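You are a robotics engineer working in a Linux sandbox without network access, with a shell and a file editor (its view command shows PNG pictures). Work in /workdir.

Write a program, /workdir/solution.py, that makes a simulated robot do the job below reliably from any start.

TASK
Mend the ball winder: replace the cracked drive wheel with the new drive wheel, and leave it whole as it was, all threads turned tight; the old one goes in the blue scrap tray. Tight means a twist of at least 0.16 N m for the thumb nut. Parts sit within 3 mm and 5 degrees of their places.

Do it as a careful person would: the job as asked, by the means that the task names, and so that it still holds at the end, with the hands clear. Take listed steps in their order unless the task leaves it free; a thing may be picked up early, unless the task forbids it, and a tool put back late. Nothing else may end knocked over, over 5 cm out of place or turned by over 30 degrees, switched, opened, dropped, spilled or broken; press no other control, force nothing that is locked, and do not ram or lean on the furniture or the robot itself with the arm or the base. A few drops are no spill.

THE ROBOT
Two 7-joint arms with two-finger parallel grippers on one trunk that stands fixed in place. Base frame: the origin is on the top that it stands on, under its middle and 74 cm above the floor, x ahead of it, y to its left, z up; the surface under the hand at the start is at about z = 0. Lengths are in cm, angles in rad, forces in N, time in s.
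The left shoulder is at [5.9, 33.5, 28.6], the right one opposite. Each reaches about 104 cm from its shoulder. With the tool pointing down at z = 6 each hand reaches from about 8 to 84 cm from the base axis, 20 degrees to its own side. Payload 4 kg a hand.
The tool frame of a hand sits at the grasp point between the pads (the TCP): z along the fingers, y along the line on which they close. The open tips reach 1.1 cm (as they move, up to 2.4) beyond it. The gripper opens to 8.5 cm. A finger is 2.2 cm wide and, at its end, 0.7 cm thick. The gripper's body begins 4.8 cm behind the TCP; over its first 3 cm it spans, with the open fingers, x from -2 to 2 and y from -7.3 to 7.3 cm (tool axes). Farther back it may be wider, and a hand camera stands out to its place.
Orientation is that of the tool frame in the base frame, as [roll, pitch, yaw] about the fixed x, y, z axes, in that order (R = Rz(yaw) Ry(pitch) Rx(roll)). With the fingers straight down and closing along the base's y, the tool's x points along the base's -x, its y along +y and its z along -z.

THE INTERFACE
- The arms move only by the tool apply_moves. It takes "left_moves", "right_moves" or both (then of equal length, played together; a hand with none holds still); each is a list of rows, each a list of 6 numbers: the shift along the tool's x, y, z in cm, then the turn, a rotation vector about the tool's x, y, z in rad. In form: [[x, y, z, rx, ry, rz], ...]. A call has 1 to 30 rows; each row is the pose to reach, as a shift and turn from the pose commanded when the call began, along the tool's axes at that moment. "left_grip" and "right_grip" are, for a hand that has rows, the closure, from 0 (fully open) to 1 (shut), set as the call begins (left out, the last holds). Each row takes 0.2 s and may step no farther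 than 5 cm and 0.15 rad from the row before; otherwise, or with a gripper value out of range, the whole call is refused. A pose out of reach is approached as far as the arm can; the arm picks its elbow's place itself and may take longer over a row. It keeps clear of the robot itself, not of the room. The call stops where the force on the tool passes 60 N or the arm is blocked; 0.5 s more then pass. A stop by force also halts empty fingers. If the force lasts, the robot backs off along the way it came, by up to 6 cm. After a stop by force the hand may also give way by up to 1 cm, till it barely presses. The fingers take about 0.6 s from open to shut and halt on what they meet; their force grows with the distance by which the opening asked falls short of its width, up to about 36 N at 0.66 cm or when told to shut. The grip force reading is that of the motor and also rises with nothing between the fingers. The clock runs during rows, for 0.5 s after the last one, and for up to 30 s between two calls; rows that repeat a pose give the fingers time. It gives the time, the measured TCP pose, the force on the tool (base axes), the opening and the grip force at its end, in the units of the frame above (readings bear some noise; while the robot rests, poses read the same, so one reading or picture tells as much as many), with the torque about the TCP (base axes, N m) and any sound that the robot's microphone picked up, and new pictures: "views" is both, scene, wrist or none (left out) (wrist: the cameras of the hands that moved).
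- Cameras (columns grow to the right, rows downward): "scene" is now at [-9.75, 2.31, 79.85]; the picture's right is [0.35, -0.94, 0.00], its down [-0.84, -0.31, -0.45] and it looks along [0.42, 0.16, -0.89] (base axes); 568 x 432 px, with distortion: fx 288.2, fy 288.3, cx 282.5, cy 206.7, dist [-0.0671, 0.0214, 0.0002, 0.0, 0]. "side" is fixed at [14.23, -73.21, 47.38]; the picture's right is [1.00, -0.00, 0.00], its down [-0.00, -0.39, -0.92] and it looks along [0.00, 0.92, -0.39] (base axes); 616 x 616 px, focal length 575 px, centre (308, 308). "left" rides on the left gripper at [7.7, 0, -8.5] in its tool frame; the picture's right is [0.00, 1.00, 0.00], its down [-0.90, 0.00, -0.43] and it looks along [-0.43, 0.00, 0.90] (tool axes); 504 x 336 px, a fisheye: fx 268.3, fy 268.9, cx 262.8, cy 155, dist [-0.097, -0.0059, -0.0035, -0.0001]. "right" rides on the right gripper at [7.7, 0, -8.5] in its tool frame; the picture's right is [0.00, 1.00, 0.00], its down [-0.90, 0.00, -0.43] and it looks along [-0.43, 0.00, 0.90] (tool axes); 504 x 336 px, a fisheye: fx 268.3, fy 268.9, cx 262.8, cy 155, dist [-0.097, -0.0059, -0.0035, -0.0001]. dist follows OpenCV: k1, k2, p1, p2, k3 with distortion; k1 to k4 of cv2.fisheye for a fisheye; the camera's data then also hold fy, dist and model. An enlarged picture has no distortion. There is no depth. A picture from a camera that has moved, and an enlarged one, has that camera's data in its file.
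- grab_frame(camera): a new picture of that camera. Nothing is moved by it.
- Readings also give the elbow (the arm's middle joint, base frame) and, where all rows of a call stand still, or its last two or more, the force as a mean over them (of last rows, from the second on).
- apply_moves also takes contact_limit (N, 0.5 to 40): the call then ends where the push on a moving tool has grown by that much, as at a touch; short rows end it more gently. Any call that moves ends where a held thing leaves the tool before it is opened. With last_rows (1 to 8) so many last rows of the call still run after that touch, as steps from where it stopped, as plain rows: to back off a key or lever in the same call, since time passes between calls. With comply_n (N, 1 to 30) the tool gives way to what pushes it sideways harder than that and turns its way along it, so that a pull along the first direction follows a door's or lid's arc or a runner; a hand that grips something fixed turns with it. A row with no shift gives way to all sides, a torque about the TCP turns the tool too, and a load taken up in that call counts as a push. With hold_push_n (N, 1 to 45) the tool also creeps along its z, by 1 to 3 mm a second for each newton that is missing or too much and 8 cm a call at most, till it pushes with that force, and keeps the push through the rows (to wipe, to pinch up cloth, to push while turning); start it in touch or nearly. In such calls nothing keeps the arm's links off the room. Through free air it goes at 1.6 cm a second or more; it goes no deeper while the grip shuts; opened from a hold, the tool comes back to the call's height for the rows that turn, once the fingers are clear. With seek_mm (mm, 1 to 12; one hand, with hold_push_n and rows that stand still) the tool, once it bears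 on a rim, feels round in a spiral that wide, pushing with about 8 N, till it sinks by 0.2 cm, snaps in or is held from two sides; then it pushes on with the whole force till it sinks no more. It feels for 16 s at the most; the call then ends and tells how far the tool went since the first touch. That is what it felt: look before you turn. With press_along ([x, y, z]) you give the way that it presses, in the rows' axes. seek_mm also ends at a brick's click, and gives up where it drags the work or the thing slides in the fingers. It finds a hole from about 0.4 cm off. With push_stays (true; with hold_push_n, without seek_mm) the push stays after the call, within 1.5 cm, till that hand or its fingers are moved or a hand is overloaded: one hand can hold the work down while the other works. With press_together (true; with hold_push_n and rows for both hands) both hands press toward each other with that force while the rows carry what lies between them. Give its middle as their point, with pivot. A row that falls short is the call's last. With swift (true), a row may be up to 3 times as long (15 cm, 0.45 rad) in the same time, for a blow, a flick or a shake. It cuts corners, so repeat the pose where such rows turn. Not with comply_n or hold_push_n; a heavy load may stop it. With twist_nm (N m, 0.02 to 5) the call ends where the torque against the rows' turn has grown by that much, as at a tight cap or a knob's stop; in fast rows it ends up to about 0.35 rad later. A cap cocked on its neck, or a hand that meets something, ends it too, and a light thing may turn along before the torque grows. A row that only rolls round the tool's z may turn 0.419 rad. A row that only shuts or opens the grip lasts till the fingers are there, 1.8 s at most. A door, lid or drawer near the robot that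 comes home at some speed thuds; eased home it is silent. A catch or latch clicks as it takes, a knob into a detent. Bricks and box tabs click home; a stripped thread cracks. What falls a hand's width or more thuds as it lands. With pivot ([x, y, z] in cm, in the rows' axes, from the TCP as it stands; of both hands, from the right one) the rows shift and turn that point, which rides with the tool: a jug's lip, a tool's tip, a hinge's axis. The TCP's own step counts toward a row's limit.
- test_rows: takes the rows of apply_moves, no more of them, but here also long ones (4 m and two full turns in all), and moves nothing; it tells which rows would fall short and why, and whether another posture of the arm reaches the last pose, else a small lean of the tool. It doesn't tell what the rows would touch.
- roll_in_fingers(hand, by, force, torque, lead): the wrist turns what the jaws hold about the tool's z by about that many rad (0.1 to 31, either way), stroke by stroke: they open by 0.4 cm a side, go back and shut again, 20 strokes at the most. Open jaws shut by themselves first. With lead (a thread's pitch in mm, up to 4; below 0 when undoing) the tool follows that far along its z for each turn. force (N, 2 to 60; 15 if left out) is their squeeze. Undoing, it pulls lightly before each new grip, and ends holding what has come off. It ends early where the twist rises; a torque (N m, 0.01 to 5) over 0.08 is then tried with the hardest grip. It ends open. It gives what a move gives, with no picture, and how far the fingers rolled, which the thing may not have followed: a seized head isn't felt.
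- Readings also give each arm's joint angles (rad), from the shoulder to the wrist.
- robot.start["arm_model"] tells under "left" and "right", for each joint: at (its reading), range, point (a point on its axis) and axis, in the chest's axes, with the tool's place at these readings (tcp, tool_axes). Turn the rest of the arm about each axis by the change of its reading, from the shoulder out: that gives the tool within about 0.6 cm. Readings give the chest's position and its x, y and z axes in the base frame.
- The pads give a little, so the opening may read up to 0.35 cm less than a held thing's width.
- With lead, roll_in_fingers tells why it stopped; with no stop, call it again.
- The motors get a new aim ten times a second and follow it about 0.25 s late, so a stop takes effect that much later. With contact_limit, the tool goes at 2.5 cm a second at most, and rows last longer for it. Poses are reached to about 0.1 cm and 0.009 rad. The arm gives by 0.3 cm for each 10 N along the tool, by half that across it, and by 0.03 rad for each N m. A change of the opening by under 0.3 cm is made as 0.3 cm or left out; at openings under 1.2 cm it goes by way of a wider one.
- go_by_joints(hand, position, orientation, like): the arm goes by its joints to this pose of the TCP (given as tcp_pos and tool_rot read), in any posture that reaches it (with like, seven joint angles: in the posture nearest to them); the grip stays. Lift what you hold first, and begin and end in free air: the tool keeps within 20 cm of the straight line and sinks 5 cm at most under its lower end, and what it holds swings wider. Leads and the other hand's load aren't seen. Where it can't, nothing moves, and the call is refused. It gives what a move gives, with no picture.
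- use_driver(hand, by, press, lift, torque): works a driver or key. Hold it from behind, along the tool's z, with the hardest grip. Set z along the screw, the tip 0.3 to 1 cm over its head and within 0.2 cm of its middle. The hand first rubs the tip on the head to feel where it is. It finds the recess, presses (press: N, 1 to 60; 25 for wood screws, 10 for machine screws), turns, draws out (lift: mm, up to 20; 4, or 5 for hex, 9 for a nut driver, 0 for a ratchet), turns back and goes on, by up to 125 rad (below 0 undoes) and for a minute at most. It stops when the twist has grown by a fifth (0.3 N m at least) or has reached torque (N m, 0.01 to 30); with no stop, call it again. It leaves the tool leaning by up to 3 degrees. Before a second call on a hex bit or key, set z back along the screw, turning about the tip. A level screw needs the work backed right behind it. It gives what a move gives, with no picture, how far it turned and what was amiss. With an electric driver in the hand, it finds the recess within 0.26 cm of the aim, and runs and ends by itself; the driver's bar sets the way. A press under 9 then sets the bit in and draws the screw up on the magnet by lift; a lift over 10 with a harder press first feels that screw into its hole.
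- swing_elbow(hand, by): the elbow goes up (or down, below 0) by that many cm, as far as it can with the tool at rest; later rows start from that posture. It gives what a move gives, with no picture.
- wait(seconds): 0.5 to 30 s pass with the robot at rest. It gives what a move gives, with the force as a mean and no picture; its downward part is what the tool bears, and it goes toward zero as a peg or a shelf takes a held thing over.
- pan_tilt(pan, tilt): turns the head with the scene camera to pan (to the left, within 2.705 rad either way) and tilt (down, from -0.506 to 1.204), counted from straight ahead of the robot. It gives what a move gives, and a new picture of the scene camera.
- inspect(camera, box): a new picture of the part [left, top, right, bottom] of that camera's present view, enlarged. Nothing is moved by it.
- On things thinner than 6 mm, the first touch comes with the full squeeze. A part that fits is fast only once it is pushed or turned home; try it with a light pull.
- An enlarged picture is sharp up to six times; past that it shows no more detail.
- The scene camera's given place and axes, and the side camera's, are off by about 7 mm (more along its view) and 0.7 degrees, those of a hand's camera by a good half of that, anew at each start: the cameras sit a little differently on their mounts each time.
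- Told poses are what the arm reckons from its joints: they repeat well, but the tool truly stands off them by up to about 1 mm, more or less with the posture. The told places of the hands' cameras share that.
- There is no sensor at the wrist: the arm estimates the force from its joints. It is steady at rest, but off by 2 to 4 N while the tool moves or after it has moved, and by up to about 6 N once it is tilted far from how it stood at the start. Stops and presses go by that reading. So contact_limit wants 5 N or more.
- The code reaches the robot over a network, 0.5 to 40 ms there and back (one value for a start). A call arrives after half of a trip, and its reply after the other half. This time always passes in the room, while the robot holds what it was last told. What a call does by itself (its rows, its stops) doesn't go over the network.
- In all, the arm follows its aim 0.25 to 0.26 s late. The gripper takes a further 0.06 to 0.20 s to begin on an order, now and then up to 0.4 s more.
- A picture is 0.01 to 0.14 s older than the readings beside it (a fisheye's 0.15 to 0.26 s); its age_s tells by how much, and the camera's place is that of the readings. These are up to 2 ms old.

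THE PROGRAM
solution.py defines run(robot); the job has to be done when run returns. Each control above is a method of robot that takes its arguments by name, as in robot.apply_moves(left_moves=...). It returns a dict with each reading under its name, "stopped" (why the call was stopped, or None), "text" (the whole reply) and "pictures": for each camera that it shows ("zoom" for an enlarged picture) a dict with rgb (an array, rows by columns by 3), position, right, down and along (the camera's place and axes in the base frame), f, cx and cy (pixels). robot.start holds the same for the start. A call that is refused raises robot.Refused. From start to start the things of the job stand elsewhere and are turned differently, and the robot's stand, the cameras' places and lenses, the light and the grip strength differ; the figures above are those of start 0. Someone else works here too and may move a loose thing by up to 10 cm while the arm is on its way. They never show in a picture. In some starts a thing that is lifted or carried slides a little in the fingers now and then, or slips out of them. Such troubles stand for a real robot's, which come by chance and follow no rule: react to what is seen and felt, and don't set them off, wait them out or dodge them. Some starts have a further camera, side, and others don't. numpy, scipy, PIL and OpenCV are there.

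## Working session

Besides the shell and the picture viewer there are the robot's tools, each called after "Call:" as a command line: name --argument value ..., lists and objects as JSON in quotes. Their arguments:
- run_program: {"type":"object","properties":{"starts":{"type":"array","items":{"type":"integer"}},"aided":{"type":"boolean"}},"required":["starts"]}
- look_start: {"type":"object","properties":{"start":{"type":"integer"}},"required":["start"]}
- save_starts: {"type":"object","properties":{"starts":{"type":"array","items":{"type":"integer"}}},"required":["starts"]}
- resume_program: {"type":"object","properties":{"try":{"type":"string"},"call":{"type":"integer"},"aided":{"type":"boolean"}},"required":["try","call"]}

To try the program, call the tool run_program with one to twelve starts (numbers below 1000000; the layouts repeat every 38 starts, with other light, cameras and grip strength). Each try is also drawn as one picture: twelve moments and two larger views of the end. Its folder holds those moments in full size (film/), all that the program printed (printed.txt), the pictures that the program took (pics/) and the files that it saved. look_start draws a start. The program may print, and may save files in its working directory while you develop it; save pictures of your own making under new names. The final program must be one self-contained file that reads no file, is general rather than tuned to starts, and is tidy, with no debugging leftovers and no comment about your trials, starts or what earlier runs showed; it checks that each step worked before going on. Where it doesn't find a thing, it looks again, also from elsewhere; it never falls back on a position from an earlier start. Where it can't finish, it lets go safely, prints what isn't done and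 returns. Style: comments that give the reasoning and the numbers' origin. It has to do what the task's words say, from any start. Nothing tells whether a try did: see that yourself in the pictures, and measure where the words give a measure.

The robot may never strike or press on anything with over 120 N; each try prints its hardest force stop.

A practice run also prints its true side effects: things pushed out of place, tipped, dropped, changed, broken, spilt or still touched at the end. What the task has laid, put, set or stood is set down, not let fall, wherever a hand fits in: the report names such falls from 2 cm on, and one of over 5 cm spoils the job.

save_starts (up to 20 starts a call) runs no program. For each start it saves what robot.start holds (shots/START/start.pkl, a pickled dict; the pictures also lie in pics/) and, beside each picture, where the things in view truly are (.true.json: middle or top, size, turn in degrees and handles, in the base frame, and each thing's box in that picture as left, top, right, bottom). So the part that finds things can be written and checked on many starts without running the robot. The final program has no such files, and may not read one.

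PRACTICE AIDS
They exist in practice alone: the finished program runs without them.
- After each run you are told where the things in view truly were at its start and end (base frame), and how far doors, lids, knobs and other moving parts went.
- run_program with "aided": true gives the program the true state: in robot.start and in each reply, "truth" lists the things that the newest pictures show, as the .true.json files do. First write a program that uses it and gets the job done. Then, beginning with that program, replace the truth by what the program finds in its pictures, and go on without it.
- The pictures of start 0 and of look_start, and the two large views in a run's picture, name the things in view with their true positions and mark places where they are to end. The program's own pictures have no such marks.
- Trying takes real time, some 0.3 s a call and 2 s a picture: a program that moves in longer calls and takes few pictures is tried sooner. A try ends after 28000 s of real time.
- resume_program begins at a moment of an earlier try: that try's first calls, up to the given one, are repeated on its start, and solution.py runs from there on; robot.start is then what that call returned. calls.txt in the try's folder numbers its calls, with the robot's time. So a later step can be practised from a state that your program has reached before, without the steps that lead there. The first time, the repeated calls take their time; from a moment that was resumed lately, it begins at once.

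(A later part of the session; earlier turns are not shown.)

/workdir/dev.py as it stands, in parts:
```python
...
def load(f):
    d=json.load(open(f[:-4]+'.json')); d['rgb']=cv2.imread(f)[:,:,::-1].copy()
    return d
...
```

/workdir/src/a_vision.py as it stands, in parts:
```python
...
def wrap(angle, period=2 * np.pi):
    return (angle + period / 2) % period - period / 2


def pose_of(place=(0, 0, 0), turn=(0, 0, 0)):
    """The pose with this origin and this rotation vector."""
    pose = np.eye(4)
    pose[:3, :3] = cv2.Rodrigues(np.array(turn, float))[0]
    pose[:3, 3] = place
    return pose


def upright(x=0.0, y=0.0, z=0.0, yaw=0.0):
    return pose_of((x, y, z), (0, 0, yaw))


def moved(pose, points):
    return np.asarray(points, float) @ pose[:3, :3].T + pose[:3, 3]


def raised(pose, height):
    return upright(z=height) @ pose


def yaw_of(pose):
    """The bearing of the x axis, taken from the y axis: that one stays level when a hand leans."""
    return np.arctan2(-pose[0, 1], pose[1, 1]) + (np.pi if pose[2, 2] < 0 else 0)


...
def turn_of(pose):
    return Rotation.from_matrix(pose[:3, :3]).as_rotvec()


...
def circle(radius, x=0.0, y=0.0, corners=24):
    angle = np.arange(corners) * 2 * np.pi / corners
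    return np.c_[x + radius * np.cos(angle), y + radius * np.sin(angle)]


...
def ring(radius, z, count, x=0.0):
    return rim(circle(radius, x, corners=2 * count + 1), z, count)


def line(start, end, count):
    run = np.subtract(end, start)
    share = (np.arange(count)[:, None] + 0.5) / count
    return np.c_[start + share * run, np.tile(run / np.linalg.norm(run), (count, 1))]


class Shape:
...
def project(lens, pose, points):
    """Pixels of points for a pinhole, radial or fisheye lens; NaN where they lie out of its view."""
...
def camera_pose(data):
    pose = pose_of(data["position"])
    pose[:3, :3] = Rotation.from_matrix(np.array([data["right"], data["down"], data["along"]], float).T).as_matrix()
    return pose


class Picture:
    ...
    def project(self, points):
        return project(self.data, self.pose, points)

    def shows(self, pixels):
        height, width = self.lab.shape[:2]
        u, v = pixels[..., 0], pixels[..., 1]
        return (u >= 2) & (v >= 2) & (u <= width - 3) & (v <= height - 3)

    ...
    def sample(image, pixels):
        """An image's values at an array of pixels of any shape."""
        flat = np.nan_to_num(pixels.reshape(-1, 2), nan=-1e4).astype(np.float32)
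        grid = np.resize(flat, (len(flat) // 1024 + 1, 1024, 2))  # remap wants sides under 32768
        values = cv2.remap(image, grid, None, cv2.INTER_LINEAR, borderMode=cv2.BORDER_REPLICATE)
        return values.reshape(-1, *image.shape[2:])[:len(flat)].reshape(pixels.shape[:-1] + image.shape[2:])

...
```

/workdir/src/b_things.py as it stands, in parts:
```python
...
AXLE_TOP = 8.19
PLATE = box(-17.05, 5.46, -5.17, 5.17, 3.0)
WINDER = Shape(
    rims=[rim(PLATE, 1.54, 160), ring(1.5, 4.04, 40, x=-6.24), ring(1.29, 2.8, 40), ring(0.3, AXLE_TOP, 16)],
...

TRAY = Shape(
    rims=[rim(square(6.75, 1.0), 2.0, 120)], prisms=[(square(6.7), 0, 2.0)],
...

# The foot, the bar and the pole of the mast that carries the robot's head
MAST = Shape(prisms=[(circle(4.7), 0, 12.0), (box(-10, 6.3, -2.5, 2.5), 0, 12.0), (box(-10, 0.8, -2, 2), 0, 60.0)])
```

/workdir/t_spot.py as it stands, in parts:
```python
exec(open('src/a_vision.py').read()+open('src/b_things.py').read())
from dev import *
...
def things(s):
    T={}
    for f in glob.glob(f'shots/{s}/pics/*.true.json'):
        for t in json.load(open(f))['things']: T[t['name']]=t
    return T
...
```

View /workdir/v/m.png

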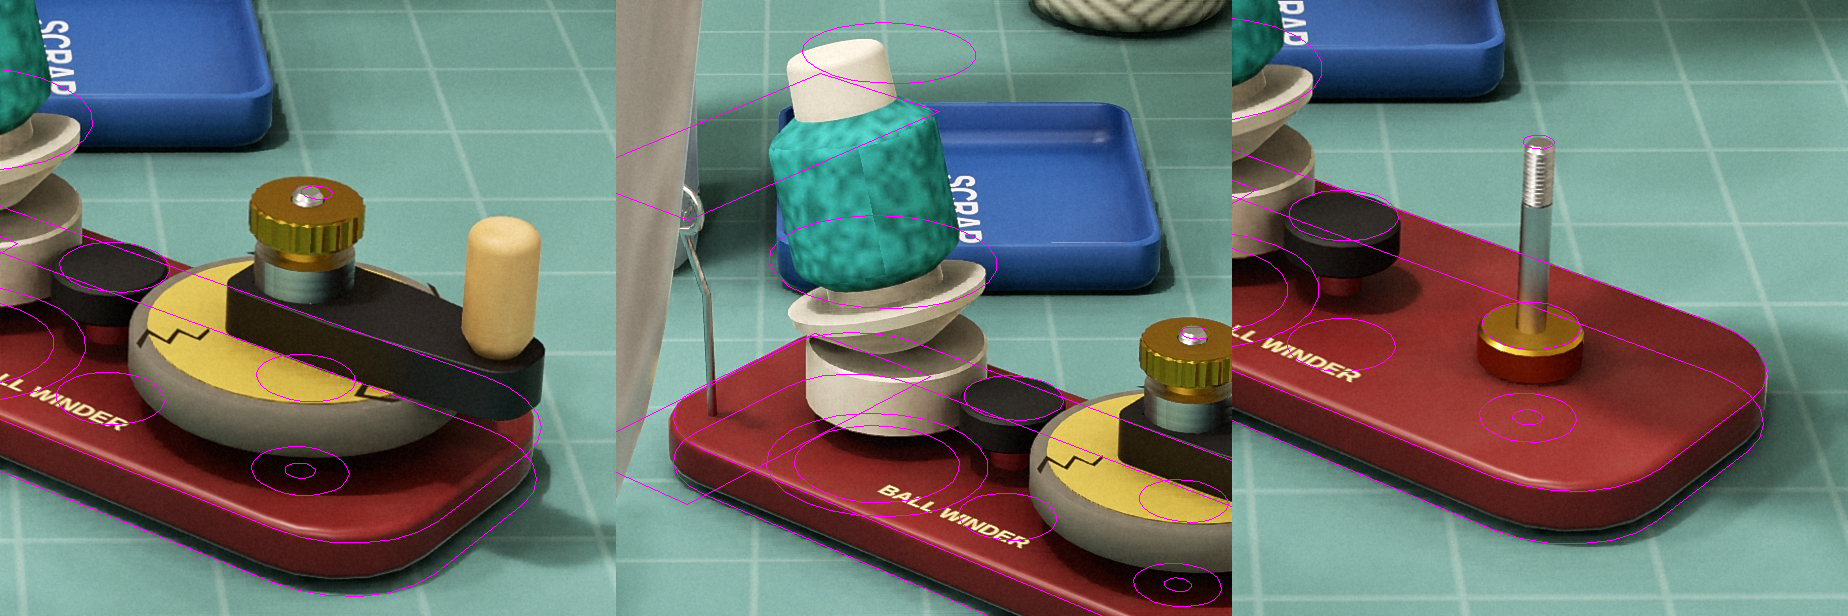

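```bash
cd /workdir; python3 - <<'EOF'
s=open('src/b_things.py').read()
old=s[s.index("WINDER = Shape("):s.index("TRAY = Shape(")]
new='''SPINDLE = [(circle(1.5, -6.24), 0, 4.04), (circle(3.2, -11.3), 0, 7.0), (circle(2.9, -12.0), 0, 13.8)]  # with its idler
WINDER = Shape(
    rims=[rim(PLATE, 1.54, 160), ring(1.5, 4.04, 40, x=-6.24), ring(1.29, 2.8, 40), ring(0.3, AXLE_TOP, 16)],
    prisms=[(PLATE, 0.3, 1.54), (circle(1.29), 0, 2.8), (circle(0.4), 0, AXLE_TOP), *SPINDLE],
    marks=[("red", rim(box(-16.2, -4.5, -4.2, 4.2), 1.5, 60)), ("solid", rim(box(-16, 4.4, -4.2, 4.2, 2), 1.5, 80)),
           ("mat", rim(box(-18.5, 7, -6.7, 6.7, 4), 0, 90))])
UPRIGHTS = Shape(prisms=[*SPINDLE, (box(-18.5, -14, -5.5, 0), 0, 9.5)])  # what a hand at the axle may hit; last: yarn guide

'''
s=s.replace(old,new)
old=s[s.index("# The foot, the bar"):]
new='''# The robot's own fixed parts: the foot, bar and pole of the head's mast, and the arms' pedestals
TRUNK = Shape(prisms=[(circle(4.7), 0, 12.0), (box(-10, 6.3, -2.5, 2.5), 0, 12.0), (box(-10, 0.8, -2, 2), 0, 80.0),
                      (circle(5.0, 6, 33), 0, 35.0), (circle(5.0, 6, -33), 0, 35.0)])
'''
s=s.replace(old,new)
open('src/b_things.py','w').write(s)
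EOF
cat > src/c_room.py <<'EOF'


# -------------------------------------------------------------------------------------------------
# The room: how high things may stand at each place, and how near a hand comes to them
# -------------------------------------------------------------------------------------------------

class Room:
    """Without depth, free space is known only from rays that end on the mat: nothing stands in
    their way. Places that no such ray has crossed count as high as the leaflet, the tallest thing."""
    CELL = 0.5
    CORNER = np.array([-25.0, -95.0])
    SIZE = (200, 380)
    TALLEST = 27.0

    def __init__(self):
        self.cells = np.moveaxis(np.indices(self.SIZE), 0, -1) * self.CELL + self.CORNER
        self.height = np.full(self.SIZE, self.TALLEST, np.float32)

    def carve(self, picture):
        mat = cv2.medianBlur((picture.colours["mat"] > 0.5).astype(np.uint8), 5)  # drops the printed grid
        coarse = self.cells[::2, ::2]
        for z in np.arange(0, self.TALLEST, 2.0):
            pixels = picture.project(np.dstack([coarse, np.full(coarse.shape[:2], z)]))
            free = (picture.shows(pixels) & (picture.sample(mat, pixels) > 0)).repeat(2, 0).repeat(2, 1)
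            self.height[free] = np.minimum(self.height[free], z)

    def footprint(self, outline, pose):
        corners = (moved(pose, np.c_[outline, np.zeros(len(outline))])[:, :2] - self.CORNER) / self.CELL
        mask = np.zeros(self.SIZE, np.uint8)
        return cv2.fillPoly(mask, [np.round(corners[:, ::-1] * 8).astype(np.int32)], 1, shift=3)

    def explain(self, shape, pose):
        """Takes a recognised thing off the carved map, with 3 cm for the head camera's error:
        from now on its own model stands for it."""
        for outline, _, _ in shape.prisms:
            self.height[cv2.dilate(self.footprint(outline, pose), np.ones((13, 13), np.uint8)) > 0] = 0

    def mat_ends(self, outward):
        """How far the mat reaches to one side, at the distance at which a hand waits."""
        free = (self.height == 0) & (np.abs(self.cells[..., 0] - 25) < 12)
        return np.percentile(outward * self.cells[free][:, 1], 99) if free.any() else 0.0

    def space(self, things):
        """The free space between the carved map, grown by 1 cm for its error, and these things."""
        height = cv2.dilate(self.height, np.ones((5, 5), np.uint8))
        for shape, pose in [(TRUNK, np.eye(4)), *things]:
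            for outline, _, top in shape.prisms:
                height = np.maximum(height, self.footprint(outline, pose) * np.float32(pose[2, 3] + top))
        return Space(height)


class Space:
    """For each half centimetre of height, the level distance to the nearest thing that is higher."""

    def __init__(self, height):
        layers = [cv2.distanceTransform((height <= z).astype(np.uint8), cv2.DIST_L2, 5)
                  for z in np.arange(0, 40, Room.CELL)]
        self.distance = np.minimum(np.array(layers), 1000) * Room.CELL - Room.CELL / 2

    def clearance(self, poses, balls):
        """For each pose, the least level gap beside these balls (x, y, z, radius), which ride with
        it. What stays 1 cm under a ball is passed over."""
        middle = np.einsum("pij,bj->pbi", poses[:, :3, :3], balls[:, :3]) + poses[:, None, :3, 3]
        cell = np.dstack([middle[..., 2] - balls[:, 3] - 1.0, middle[..., :2] - Room.CORNER + Room.CELL / 2])
        cell = np.clip(cell / Room.CELL, 0, np.array(self.distance.shape) - 1).astype(int)
        return (self.distance[tuple(np.moveaxis(cell, -1, 0))] - balls[:, 3]).min(axis=1)
EOF
cat > src/d_hand.py <<'EOF'


# -------------------------------------------------------------------------------------------------
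# The robot: its cameras and its hands
# -------------------------------------------------------------------------------------------------

class Trouble(Exception):
    """A step went wrong in a way that another attempt may mend."""


class Impasse(Exception):
    """The job can't go on."""


class Link:
    """Calls the robot and keeps its latest readings."""

    def __init__(self, robot):
        self.robot, self.reading = robot, robot.start
        self.deadline = robot.start["time"] + 2400  # several times what the job takes

    def __call__(self, control, **arguments):
        if self.reading["time"] > self.deadline:
            self.deadline += 120  # time to let go
            raise Impasse("it has taken too long")
        try:
            reply = getattr(self.robot, control)(**arguments)
        except self.robot.Refused as refusal:
            raise Trouble(f"{control} was refused: {refusal}") from refusal
        if "left_tcp_pos" in reply:
            self.reading = reply
        return reply


class Camera:
    """The head's camera; a hand is one, too."""

    def __init__(self, link, name):
        self.link, self.name = link, name
        self.lens = link.reading["pictures"][name]

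    def eye(self):
        return camera_pose(self.lens)

    def picture(self, data):
        return Picture(data)

    def overview(self):
        self.lens = self.link("grab_frame", camera=self.name)["pictures"][self.name]
        return self.picture(self.lens)

    def close_up(self, middle, radius):
        """An enlarged picture of a ball around `middle`, or None if that lies out of view."""
        eye, (rows, columns) = self.eye(), self.lens["rgb"].shape[:2]
        pixel = project(self.lens, eye, middle)
        if not (0 < pixel[0] < columns and 0 < pixel[1] < rows):
            return None
        half = np.clip(self.lens["f"] * radius / np.linalg.norm(middle - eye[:3, 3]), 42, rows / 2)
        pixel = np.clip(pixel, half, np.array([columns, rows]) - half)
        corners = [int(value) for value in (*(pixel - half), *(pixel + half))]
        return self.picture(self.link("inspect", camera=self.name, box=corners)["pictures"]["zoom"])


def tool_pose(place, heading, lean=0.0):
    """Fingers down with the camera toward `heading`, then leaning about the line on which they close."""
    return upright(*place, heading) @ pose_of(turn=(np.pi, 0, 0)) @ pose_of(turn=(0, lean, 0))


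def fingertip(gap):
    """How far the tips stand beyond the TCP. They swing on 5.7 cm links: 1.1 cm open, 2.4 cm shut."""
    return 1.08 + np.sqrt(5.715 ** 2 - (gap / 2 - 0.49) ** 2) - 4.304


def pads(gap):
    """The finger pads as the hand's camera sees them, in the tool frame."""
    tip, inner, outer = fingertip(gap), gap / 2, gap / 2 + 0.7
    root, rims, prisms = tip - 3.75, [], []
    for side in (1, -1):
        a, b = side * inner, side * outer
        rims += [line((1.1, a, tip), (1.1, b, tip), 8), line((1.1, a, tip), (-1.1, a, tip), 14),
                 line((-1.1, a, tip), (-1.1, a, root), 16), line((1.1, b, tip), (1.1, b, tip - 1.2), 8),
                 line((1.1, a, tip), (1.1, a, root), 12)]
        prisms.append((box(-1.1, 1.1, min(a, b), max(a, b)), root, tip))
    return Shape(rims, prisms)


def fingers(gap):
    """What the gripper hides from its own camera: the pads, their links and the palm."""
    tip, inner = fingertip(gap), gap / 2
    blocks = [(inner - 0.04, inner + 0.8, 1.16, tip + 0.05), (inner + 0.3, inner + 1.6, 1.0, tip - 1.4),
              (inner + 0.3, inner + 4.5, 1.5, tip - 3.4)]
    prisms = [(box(-half, half, *sorted((side * a, side * b))), -8, end) for a, b, half, end in blocks for side in (1, -1)]
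    return Shape(prisms=[*prisms, (box(-2, 2, -7.3, 7.3), -8, -4.8)])


class Hand(Camera):
    WRIST = 30.95         # from the TCP back to the wrist's centre
    REACH = (25.5, 72.0)  # shoulder to wrist: the elbow's range gives 24.4 to 73.5
    TWIST = 2.75          # the last joint ends at 3.05 rad, where the camera faces the shoulder

    def __init__(self, link, name):
        super().__init__(link, name)
        self.outward = 1 if name == "left" else -1
        self.shoulder = np.array([6.0, 33.0 * self.outward, 28.6])
        self.mount = inverse(self.pose) @ camera_pose(self.lens)
        self.load = None  # the part in the fingers
        self.hold = None  # its pose in the tool frame
        self.waiting = False

    def read(self, name):
        return self.link.reading[f"{self.name}_{name}"]

    @property
    def pose(self):
        return pose_of(self.read("tcp_pos"), Rotation.from_euler("xyz", self.read("tool_rot")).as_rotvec())

    @property
    def gap(self):
        return self.read("finger_gap")

    # Seeing

    def eye(self):
        return self.pose @ self.mount

    def picture(self, data):
        return Picture(data, self.eye(), [(fingers(self.gap), self.pose)])

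    def calibrate(self):
        """The camera's told place is off by several millimetres, far more than the parts' play on
        the axle. Its own pads, seen at two openings, show where it really sits."""
        views = []
        for gap in (5.5, 1.8):
            self.set_gap(gap)
            picture = self.close_up(moved(self.pose, (0, 0, 1)), gap / 2 + 1.5)
            picture.blinds = []
            views.append((picture, [(pads(self.gap), inverse(self.mount))]))
        fits = [fit(views, self.eye() @ pose_of(start), [0.4] * 3 + [0.005] * 3, 0.4)
                for start in [(0, 0, 0), *(0.5 * np.eye(3)), *(-0.5 * np.eye(3))]]
        seen, share = max(fits, key=lambda result: result[1])
        if share > 0.5:
            self.mount = self.mount @ inverse(seen) @ self.eye()
        return share > 0.5

    # What the arm can do

    def bearing(self, poses):
        wrist = poses[..., :3, 3] - self.WRIST * poses[..., :3, 2] - self.shoulder
        return np.arctan2(wrist[..., 1], wrist[..., 0]), np.linalg.norm(wrist, axis=-1)

    def twist(self, pose):
        """The camera's heading, counted from the way that the arm points."""
        return wrap(yaw_of(pose) - self.bearing(pose)[0])

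    def winding(self):
        """The present twist, with any whole turn that the last joint has made on top."""
        joint = -self.outward * self.read("joint angles")[6]
        return joint + wrap(self.twist(self.pose) - joint)

    def slack(self, poses):
        reach = self.bearing(poses)[1]
        return np.minimum(reach - self.REACH[0], self.REACH[1] - reach)

    def balls(self, gap, load=None, hold=None):
        """The hand as balls (x, y, z, radius) in the tool frame, with a part in it."""
        balls = [(7.7, 0, -9.3, 2.4), (4.5, 0, -10, 2.4), (-5.2, 0, -8, 2.6), (0, 0, -7, 2.3), (0, 0, -12, 4.5),
                 (0, 0, -20, 7), (0, 0, -30, 7)]  # the camera and its bracket, a box opposite, the body
        for side in (1, -1):
            balls += [(0, side * (gap / 2 + 0.4), fingertip(gap) - 1.2, 1.2), (0, side * (gap / 2 + 1.8), -2.5, 1.6),
                      (0, side * 5.3, -6.5, 2.3), (0, side * 2.7, -6.8, 2.3)]
        for outline, foot, _ in load.prisms if load else ():
            middle = (outline.max(axis=0) + outline.min(axis=0)) / 2
            radius = np.linalg.norm(outline - middle, axis=1).max()
            balls.append((*moved(hold, (*middle, foot + radius)), radius))
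        return np.array(balls)

    def path(self, start, goal, twist, step=4.0, bulge=0.0):
        """Poses from `start`, where the wrist is wound by `twist`, to `goal`, within the limits of
        a row. The wrist turns the way that keeps it off its stop; `bulge` bows the line sideways."""
        turn = self.twist(goal) - twist + wrap(self.bearing(goal)[0] - self.bearing(start)[0])
        leans = [turn_of(inverse(tool_pose((0, 0, 0), yaw_of(pose))) @ pose) for pose in (start, goal)]
        run = goal[:3, 3] - start[:3, 3]
        aside = bulge * np.array([-run[1], run[0], 0]) / max(np.linalg.norm(run[:2]), 1e-6)
        count = int(max(np.hypot(np.linalg.norm(run), 4 * bulge) / step,
                        np.hypot(turn, np.linalg.norm(leans[1] - leans[0])) / 0.135)) + 1
        return np.array([tool_pose(start[:3, 3] + share * run + 4 * share * (1 - share) * aside, yaw_of(start) + share * turn)
                         @ pose_of(turn=leans[0] + share * (leans[1] - leans[0]))
                         for share in np.arange(1, count + 1) / count])

    def route(self, start, goal, twist, space, balls, step):
        """The lowest free way up, across and down, or None. Low, so that a part that slips out has
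        not far to fall; bowed where the straight line meets something or leaves the arm's reach."""
        options = [(height + 0.4 * abs(bulge), height, bulge) for bulge in (0, 4, -4, 8, -8, 14, -14)
                   for height in np.arange(min(start[2, 3], goal[2, 3]), 42, 2.0)]
        for margin in (2.0, 0.5):
            for _, height, bulge in sorted(options):
                up, over = (raised(pose, max(height - pose[2, 3], 0)) for pose in (start, goal))
                across = self.path(up, over, twist, step, bulge)
                if self.slack(across).min() > min(self.slack(up), 0) - 0.3 and space.clearance(across, balls).min() > margin:
                    legs = [self.path(start, up, self.twist(start), step), [up]] if height > start[2, 3] + 0.1 else []
                    legs += [across]
                    if height > goal[2, 3] + 0.1:
                        legs += [[over], self.path(over, goal, self.twist(goal), step)]  # repeated, or corners are cut
                    return np.vstack(legs)
        return None

    def rows(self, start, poses):
        steps = inverse(start) @ poses
        return {f"{self.name}_moves": [[float(value) for value in (*step[:3, 3], *turn_of(step))] for step in steps]}

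    def can_follow(self, poses):
        picks = np.unique(np.linspace(0, len(poses) - 1, 30).astype(int))
        return "short" not in self.link("test_rows", **self.rows(self.pose, poses[picks]))["text"]

    # Moving

    def move(self, rows, gap=None, **options):
        """One call of apply_moves. Tells whether it ran to its end."""
        if gap is not None:
            options[f"{self.name}_grip"] = float(np.clip(1 - gap / 8.5, 0, 1))
        self.waiting = False
        reply = self.link("apply_moves", **rows, **options)
        if self.load and self.gap < self.load.width - 0.6:
            raise Trouble(f"the {self.load.name} has slipped out of the fingers")
        return not reply["stopped"]

    def follow(self, poses, gap=None):
        start = self.pose
        for piece in np.array_split(poses, (len(poses) + 29) // 30):
            if not self.move(self.rows(start, piece), gap) or np.linalg.norm(self.pose[:3, 3] - piece[-1][:3, 3]) > 1:
                raise Trouble(f"the {self.name} hand was stopped on its way")
            start = piece[-1]

    def go(self, goal, step=2.0):
        """A short straight move, corrected till the tool stands within 0.3 mm."""
        for _ in range(3):
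            self.follow(self.path(self.pose, goal, self.winding(), step))
            if np.linalg.norm(self.pose[:3, 3] - goal[:3, 3]) < 0.03:
                break

    def rise(self, height, step=1.0, **options):
        """Straight up, or down below 0. Tells whether it went all the way."""
        count = int(min(abs(height) / step + 1, 30))
        poses = np.array([raised(self.pose, height * (i + 1) / count) for i in range(count)])
        return self.move(self.rows(self.pose, poses), **options)

    def roll(self, by, sink=0.0, **options):
        """Turns about the tool's z, clockwise from above, while it advances by `sink`."""
        count = int(abs(by) / 0.41) + 1
        rows = [[0, 0, float(sink * (i + 1) / count), 0, 0, float(by * (i + 1) / count)] for i in range(count)]
        return self.move({f"{self.name}_moves": rows}, **options)

    def set_gap(self, gap):
        self.roll(0, gap=gap)

    def rest(self):
        """Lets the arm come to rest: a picture is up to 0.26 s old, and forces are steady only then."""
        self.link("wait", seconds=0.5)
EOF
```

```text
(no output)
```

```bash
cd /workdir; cut -c1-300 runs/010_start0/printed.txt | head -n 40; cut -c1-700 runs/011_start0/printed.txt | head -n 22; grep -h "roll\|thread" runs/00[456]_start0/printed.txt | cut -c1-900 | head
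```

```text
   true [('ball winder base', [21.0, 12.1, 6.9], -41.0, 0), ('crank', [27.3, 6.7, 6.6], -41.0, 0), ('thumb nut', [25.3, 8.3, 7.3], -40.0, 0)]
T0 [-0.05, 0.1, -0.16]
33.1 -0.09 [-1.9, -2.2, 2.0] 2.325 9.15 []
33.3 0.05 [-1.0, -1.5, 0.9] 2.126 9.15 []
33.5 -0.07 [-3.0, -3.3, 1.4] 1.919 9.15 []
33.7 0.01 [-1.8, -0.2, 1.3] 1.723 9.14 []
33.9 0.0 [-1.9, -1.2, 0.2] 1.522 9.14 []
34.1 -0.06 [-1.6, 1.5, 1.3] 1.327 9.14 []
34.3 -0.02 [-3.0, -1.5, 2.1] 1.126 9.13 []
34.5 0.0 [-1.4, -0.6, 2.0] 0.924 9.13 []
34.7 -0.03 [-4.3, -0.4, -0.3] 0.726 9.13 []
34.9 -0.03 [-1.1, 0.0, 1.1] 0.526 9.12 []
35.1 -0.02 [-2.3, -0.2, 0.0] 0.326 9.12 []
35.3 0.01 [-2.2, -1.3, 1.3] 0.124 9.11 []
35.5 -0.05 [-2.3, -1.7, 1.8] -0.077 9.11 []
35.7 -0.13 [-3.2, -1.1, 0.5] -0.272 9.11 []
T open [-0.06, -0.2, -0.12]
   true [('ball winder base', [21.0, 12.1, 6.9], -41.0, 0), ('crank', [27.3, 6.7, 6.6], -41.0, 0), ('thumb nut', [25.3, 8.3, 7.3], 159.0, 0)]
T0 [-0.2, 0.25, -0.04]
35.9 0.03 [-1.2, -3.8, 1.9] 2.323 9.17 []
36.1 -0.16 [-0.5, -3.4, 3.0] 2.126 9.17 []
36.3 -0.05 [-1.8, -3.9, 1.1] 1.927 9.17 []
36.5 -0.07 [-1.0, -4.3, 0.8] 1.728 9.15 []
36.7 0.02 [-1.2, -4.0, 1.6] 1.524 9.15 []
36.9 0.0 [-1.9, -3.4, 0.2] 1.325 9.14 []
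37.1 -0.01 [0.3, -3.1, -0.7] 1.124 9.14 []
37.3 -0.11 [-2.4, -3.4, 2.0] 0.925 9.13 []
37.5 -0.01 [-2.3, -3.8, 1.9] 0.725 9.13 []
37.7 0.1 [-1.8, -0.8, -0.4] 0.53 9.12 []
37.9 0.06 [-1.8, -0.3, 1.7] 0.335 9.12 []
38.1 0.44 [-0.6, -0.8, -0.4] 0.142 9.11 []
38.3 0.31 [3.8, 0.0, 0.6] -0.068 9.06 []
38.5 0.23 [1.2, -2.6, 0.0] -0.271 9.06 []
T open [0.09, -0.12, -0.08]
   true [('ball winder base', [21.0, 12.1, 6.9], -41.0, 0), ('crank', [27.3, 6.7, 6.6], -41.0, 0), ('thumb nut', [25.3, 8.3, 7.2], 32.0, 0)]
T0 [-0.04, 0.14, -0.07]
38.7 0.48 [-1.4, -2.0, 0.3] 2.332 9.1 []
38.9 0.15 [-1.3, 0.3, 0.5] 2.126 9.06 []
39.1 -0.05 [-3.3, -0.1, -0.1] 1.924 9.06 []
39.3 0.32 [-1.6, -1.1, 0.8] 1.733 9.07 []
   true [('ball winder base', [21.0, 12.1, 6.9], -41.0, 0), ('crank', [27.3, 6.8, 6.6], -40.0, 0), ('thumb nut', [25.3, 8.4, 7.3], -23.0, 0)]
 t 429.3 p [25.27, 8.47, 9.11] rot [3.141, 0.011, 0.759] F [-1.4, -1.1, -0.4] T [0.21, -0.17, -0.11] gap 4.49 0.1 q [0.89, 0.65, -0.36, 1.75, 0.3, 0.8, -0.64] STOP ['fingers rolled: 4.869', 'strokes: 4', 'stopped: the twist at the wrist rose to the torque asked for']
the twist at the wrist rose to the torque asked for
   true [('ball winder base', [21.0, 12.1, 6.9], -41.0, 0), ('crank', [27.3, 6.7, 6.6], -40.0, 0), ('thumb nut', [25.3, 8.4, 7.2], 41.0, 0)]
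T0 [0.21, -0.14, -0.1]
0.21 [0.6, -0.2, 0.6] 0.739 9.12
0.24 [-0.4, 0.4, 0.1] 0.705 9.12
0.17 [0.2, -0.4, 0.6] 0.679 9.12
   true [('ball winder base', [21.0, 12.1, 6.9], -41.0, 0), ('thumb nut', [25.3, 8.4, 7.2], 36.0, 0)]
[0.2, -0.05, 0.17]
0.2 [0.7, -1.1, 1.3] 0.648 9.12
0.14 [0.5, -1.1, 0.6] 0.614 9.12
0.27 [0.4, -0.4, 0.0] 0.588 9.11
   true [('ball winder base', [21.0, 12.1, 6.9], -41.0, 0), ('thumb nut', [25.3, 8.4, 7.2], 32.0, 0)]
[0.04, 0.04, 0.18]
0.27 [2.4, -0.7, -0.5] 0.56 9.09
0.17 [1.6, 0.1, 0.9] 0.527 9.08
0.14 [1.0, 1.3, 0.8] 0.499 9.07
   true [('ball winder base', [21.0, 12.1, 6.9], -41.0, 0), ('thumb nut', [25.3, 8.4, 7.2], 32.0, 0)]
[-0.13, 0.31, 0.15]
0.02 [0.4, 0.8, 1.0] 0.463 9.07
T open [-0.11, 0.01, -0.08]
roll t 95.9 p [25.36, 8.66, 9.38] rot [-3.14, 0.014, 1.871] F [0.0, 0.9, -0.2] T [-0.16, 0.08, -0.08] gap 4.49 0.0 q [0.85, 0.67, -0.443, 1.74, 0.379, 0.829, 0.398] stop None ['fingers rolled: -12.008', 'strokes: 6']
['stopped', 'text', 'time', 'left_tcp_pos', 'left_tool_rot', 'left_force', 'left_mean force', 'left_ft_torque', 'left_finger_gap', 'left_finger_force', 'left_joint angles', 'left_elbow', 'right_tcp_pos', 'right_tool_rot', 'right_force', 'right_mean force', 'right_ft_torque', 'right_finger_gap', 'right_finger_force', 'right_joint angles', 'right_elbow', 'chest position', 'chest axes', 'head pan, tilt', 'fingers rolled', 'strokes', 'truth', 'pictures']
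roll t 156.0 p [25.35, 8.7, 9.54] rot [-3.129, -0.01, -1.838] F [-0.6, -0.2, 0.2] T [0.15, 0.0, -0.11] gap 4.49 0.1 q [0.536, 0.902, -1.056, 1.728, 0.895, 1.087, 2.543] stop None ['fingers rolled: -12.008', 'strokes: 5']
['stopped', 'text', 'time', 'left_tcp_pos', 'left_tool_rot', 'left_force', 'left_mean force', 'left_ft_torque', 'left_finger_gap', 'left_finger_force', 'left_joint angles', 'left_elbow', 'right_tcp_pos', 'right_tool_rot', 'right_force', 'right_mean force', 'right_ft_torque', 'right_finger_gap', 'right_finger_force', 'right_joint angles', 'right_elbow', 'chest position', 'chest axes', 'head pan, tilt', 'fingers rolled', 'strokes', 'truth', 'pictures']
roll t 224.1 p [25.39, 8.68, 9.76] rot [-3.128, 0.007, -2.405] F [0.7, -0.3, 1.2] T [0.02, 0.25, -0.05] gap 4.49 0.2 q [0.586, 0.824, -0.929, 1.74, 0.794, 1.0, 2.053] stop None ['fingers rolled: -12.008', 'strokes: 5']
['stopped', 'text', 'time', 'left_tcp_pos', 'left_tool_rot', 'left_force', 'left_mean force', 'left_ft_torque', 'left_finger_gap', 'left_finger_force', 'left_joint angles', 'left_elbow', 'right_tcp_pos', 'right_tool_rot', 'right_force', 'right_mean force', 'right_ft_torque', 'right_finger_gap', 'right_finger_force', 'right_joint angles', 'right_elbow', 'chest position', 'chest axes', 'head pan, tilt', 'fingers rolled', 'strokes', 'truth', 'pictures']
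roll t 244.0 p [25.31, 8.57, 10.34] rot [-3.124, -0.002, -1.529] F [0.2, -0.1, -0.6] T [-0.04, 0.05, -0.07] gap 2.99 36.1 q [0.506, 0.915, -1.122, 1.74, 0.937, 1.122, 2.812] stop it has come off its thread and is still held ['fingers rolled: -4.014', 'strokes: 2', 'stopped: it has come off its thread and is still held']
['stopped', 'text', 'time', 'left_tcp_pos', 'left_tool_rot', 'left_force', 'left_ft_torque', 'left_finger_gap', 'left_finger_force', 'left_joint angles', 'left_elbow', 'right_tcp_pos', 'right_tool_rot', 'right_force', 'right_ft_torque', 'right_finger_gap', 'right_finger_force', 'right_joint angles', 'right_elbow', 'chest position', 'chest axes', 'head pan, tilt', 'fingers rolled', 'strokes', 'truth', 'pictures']
```

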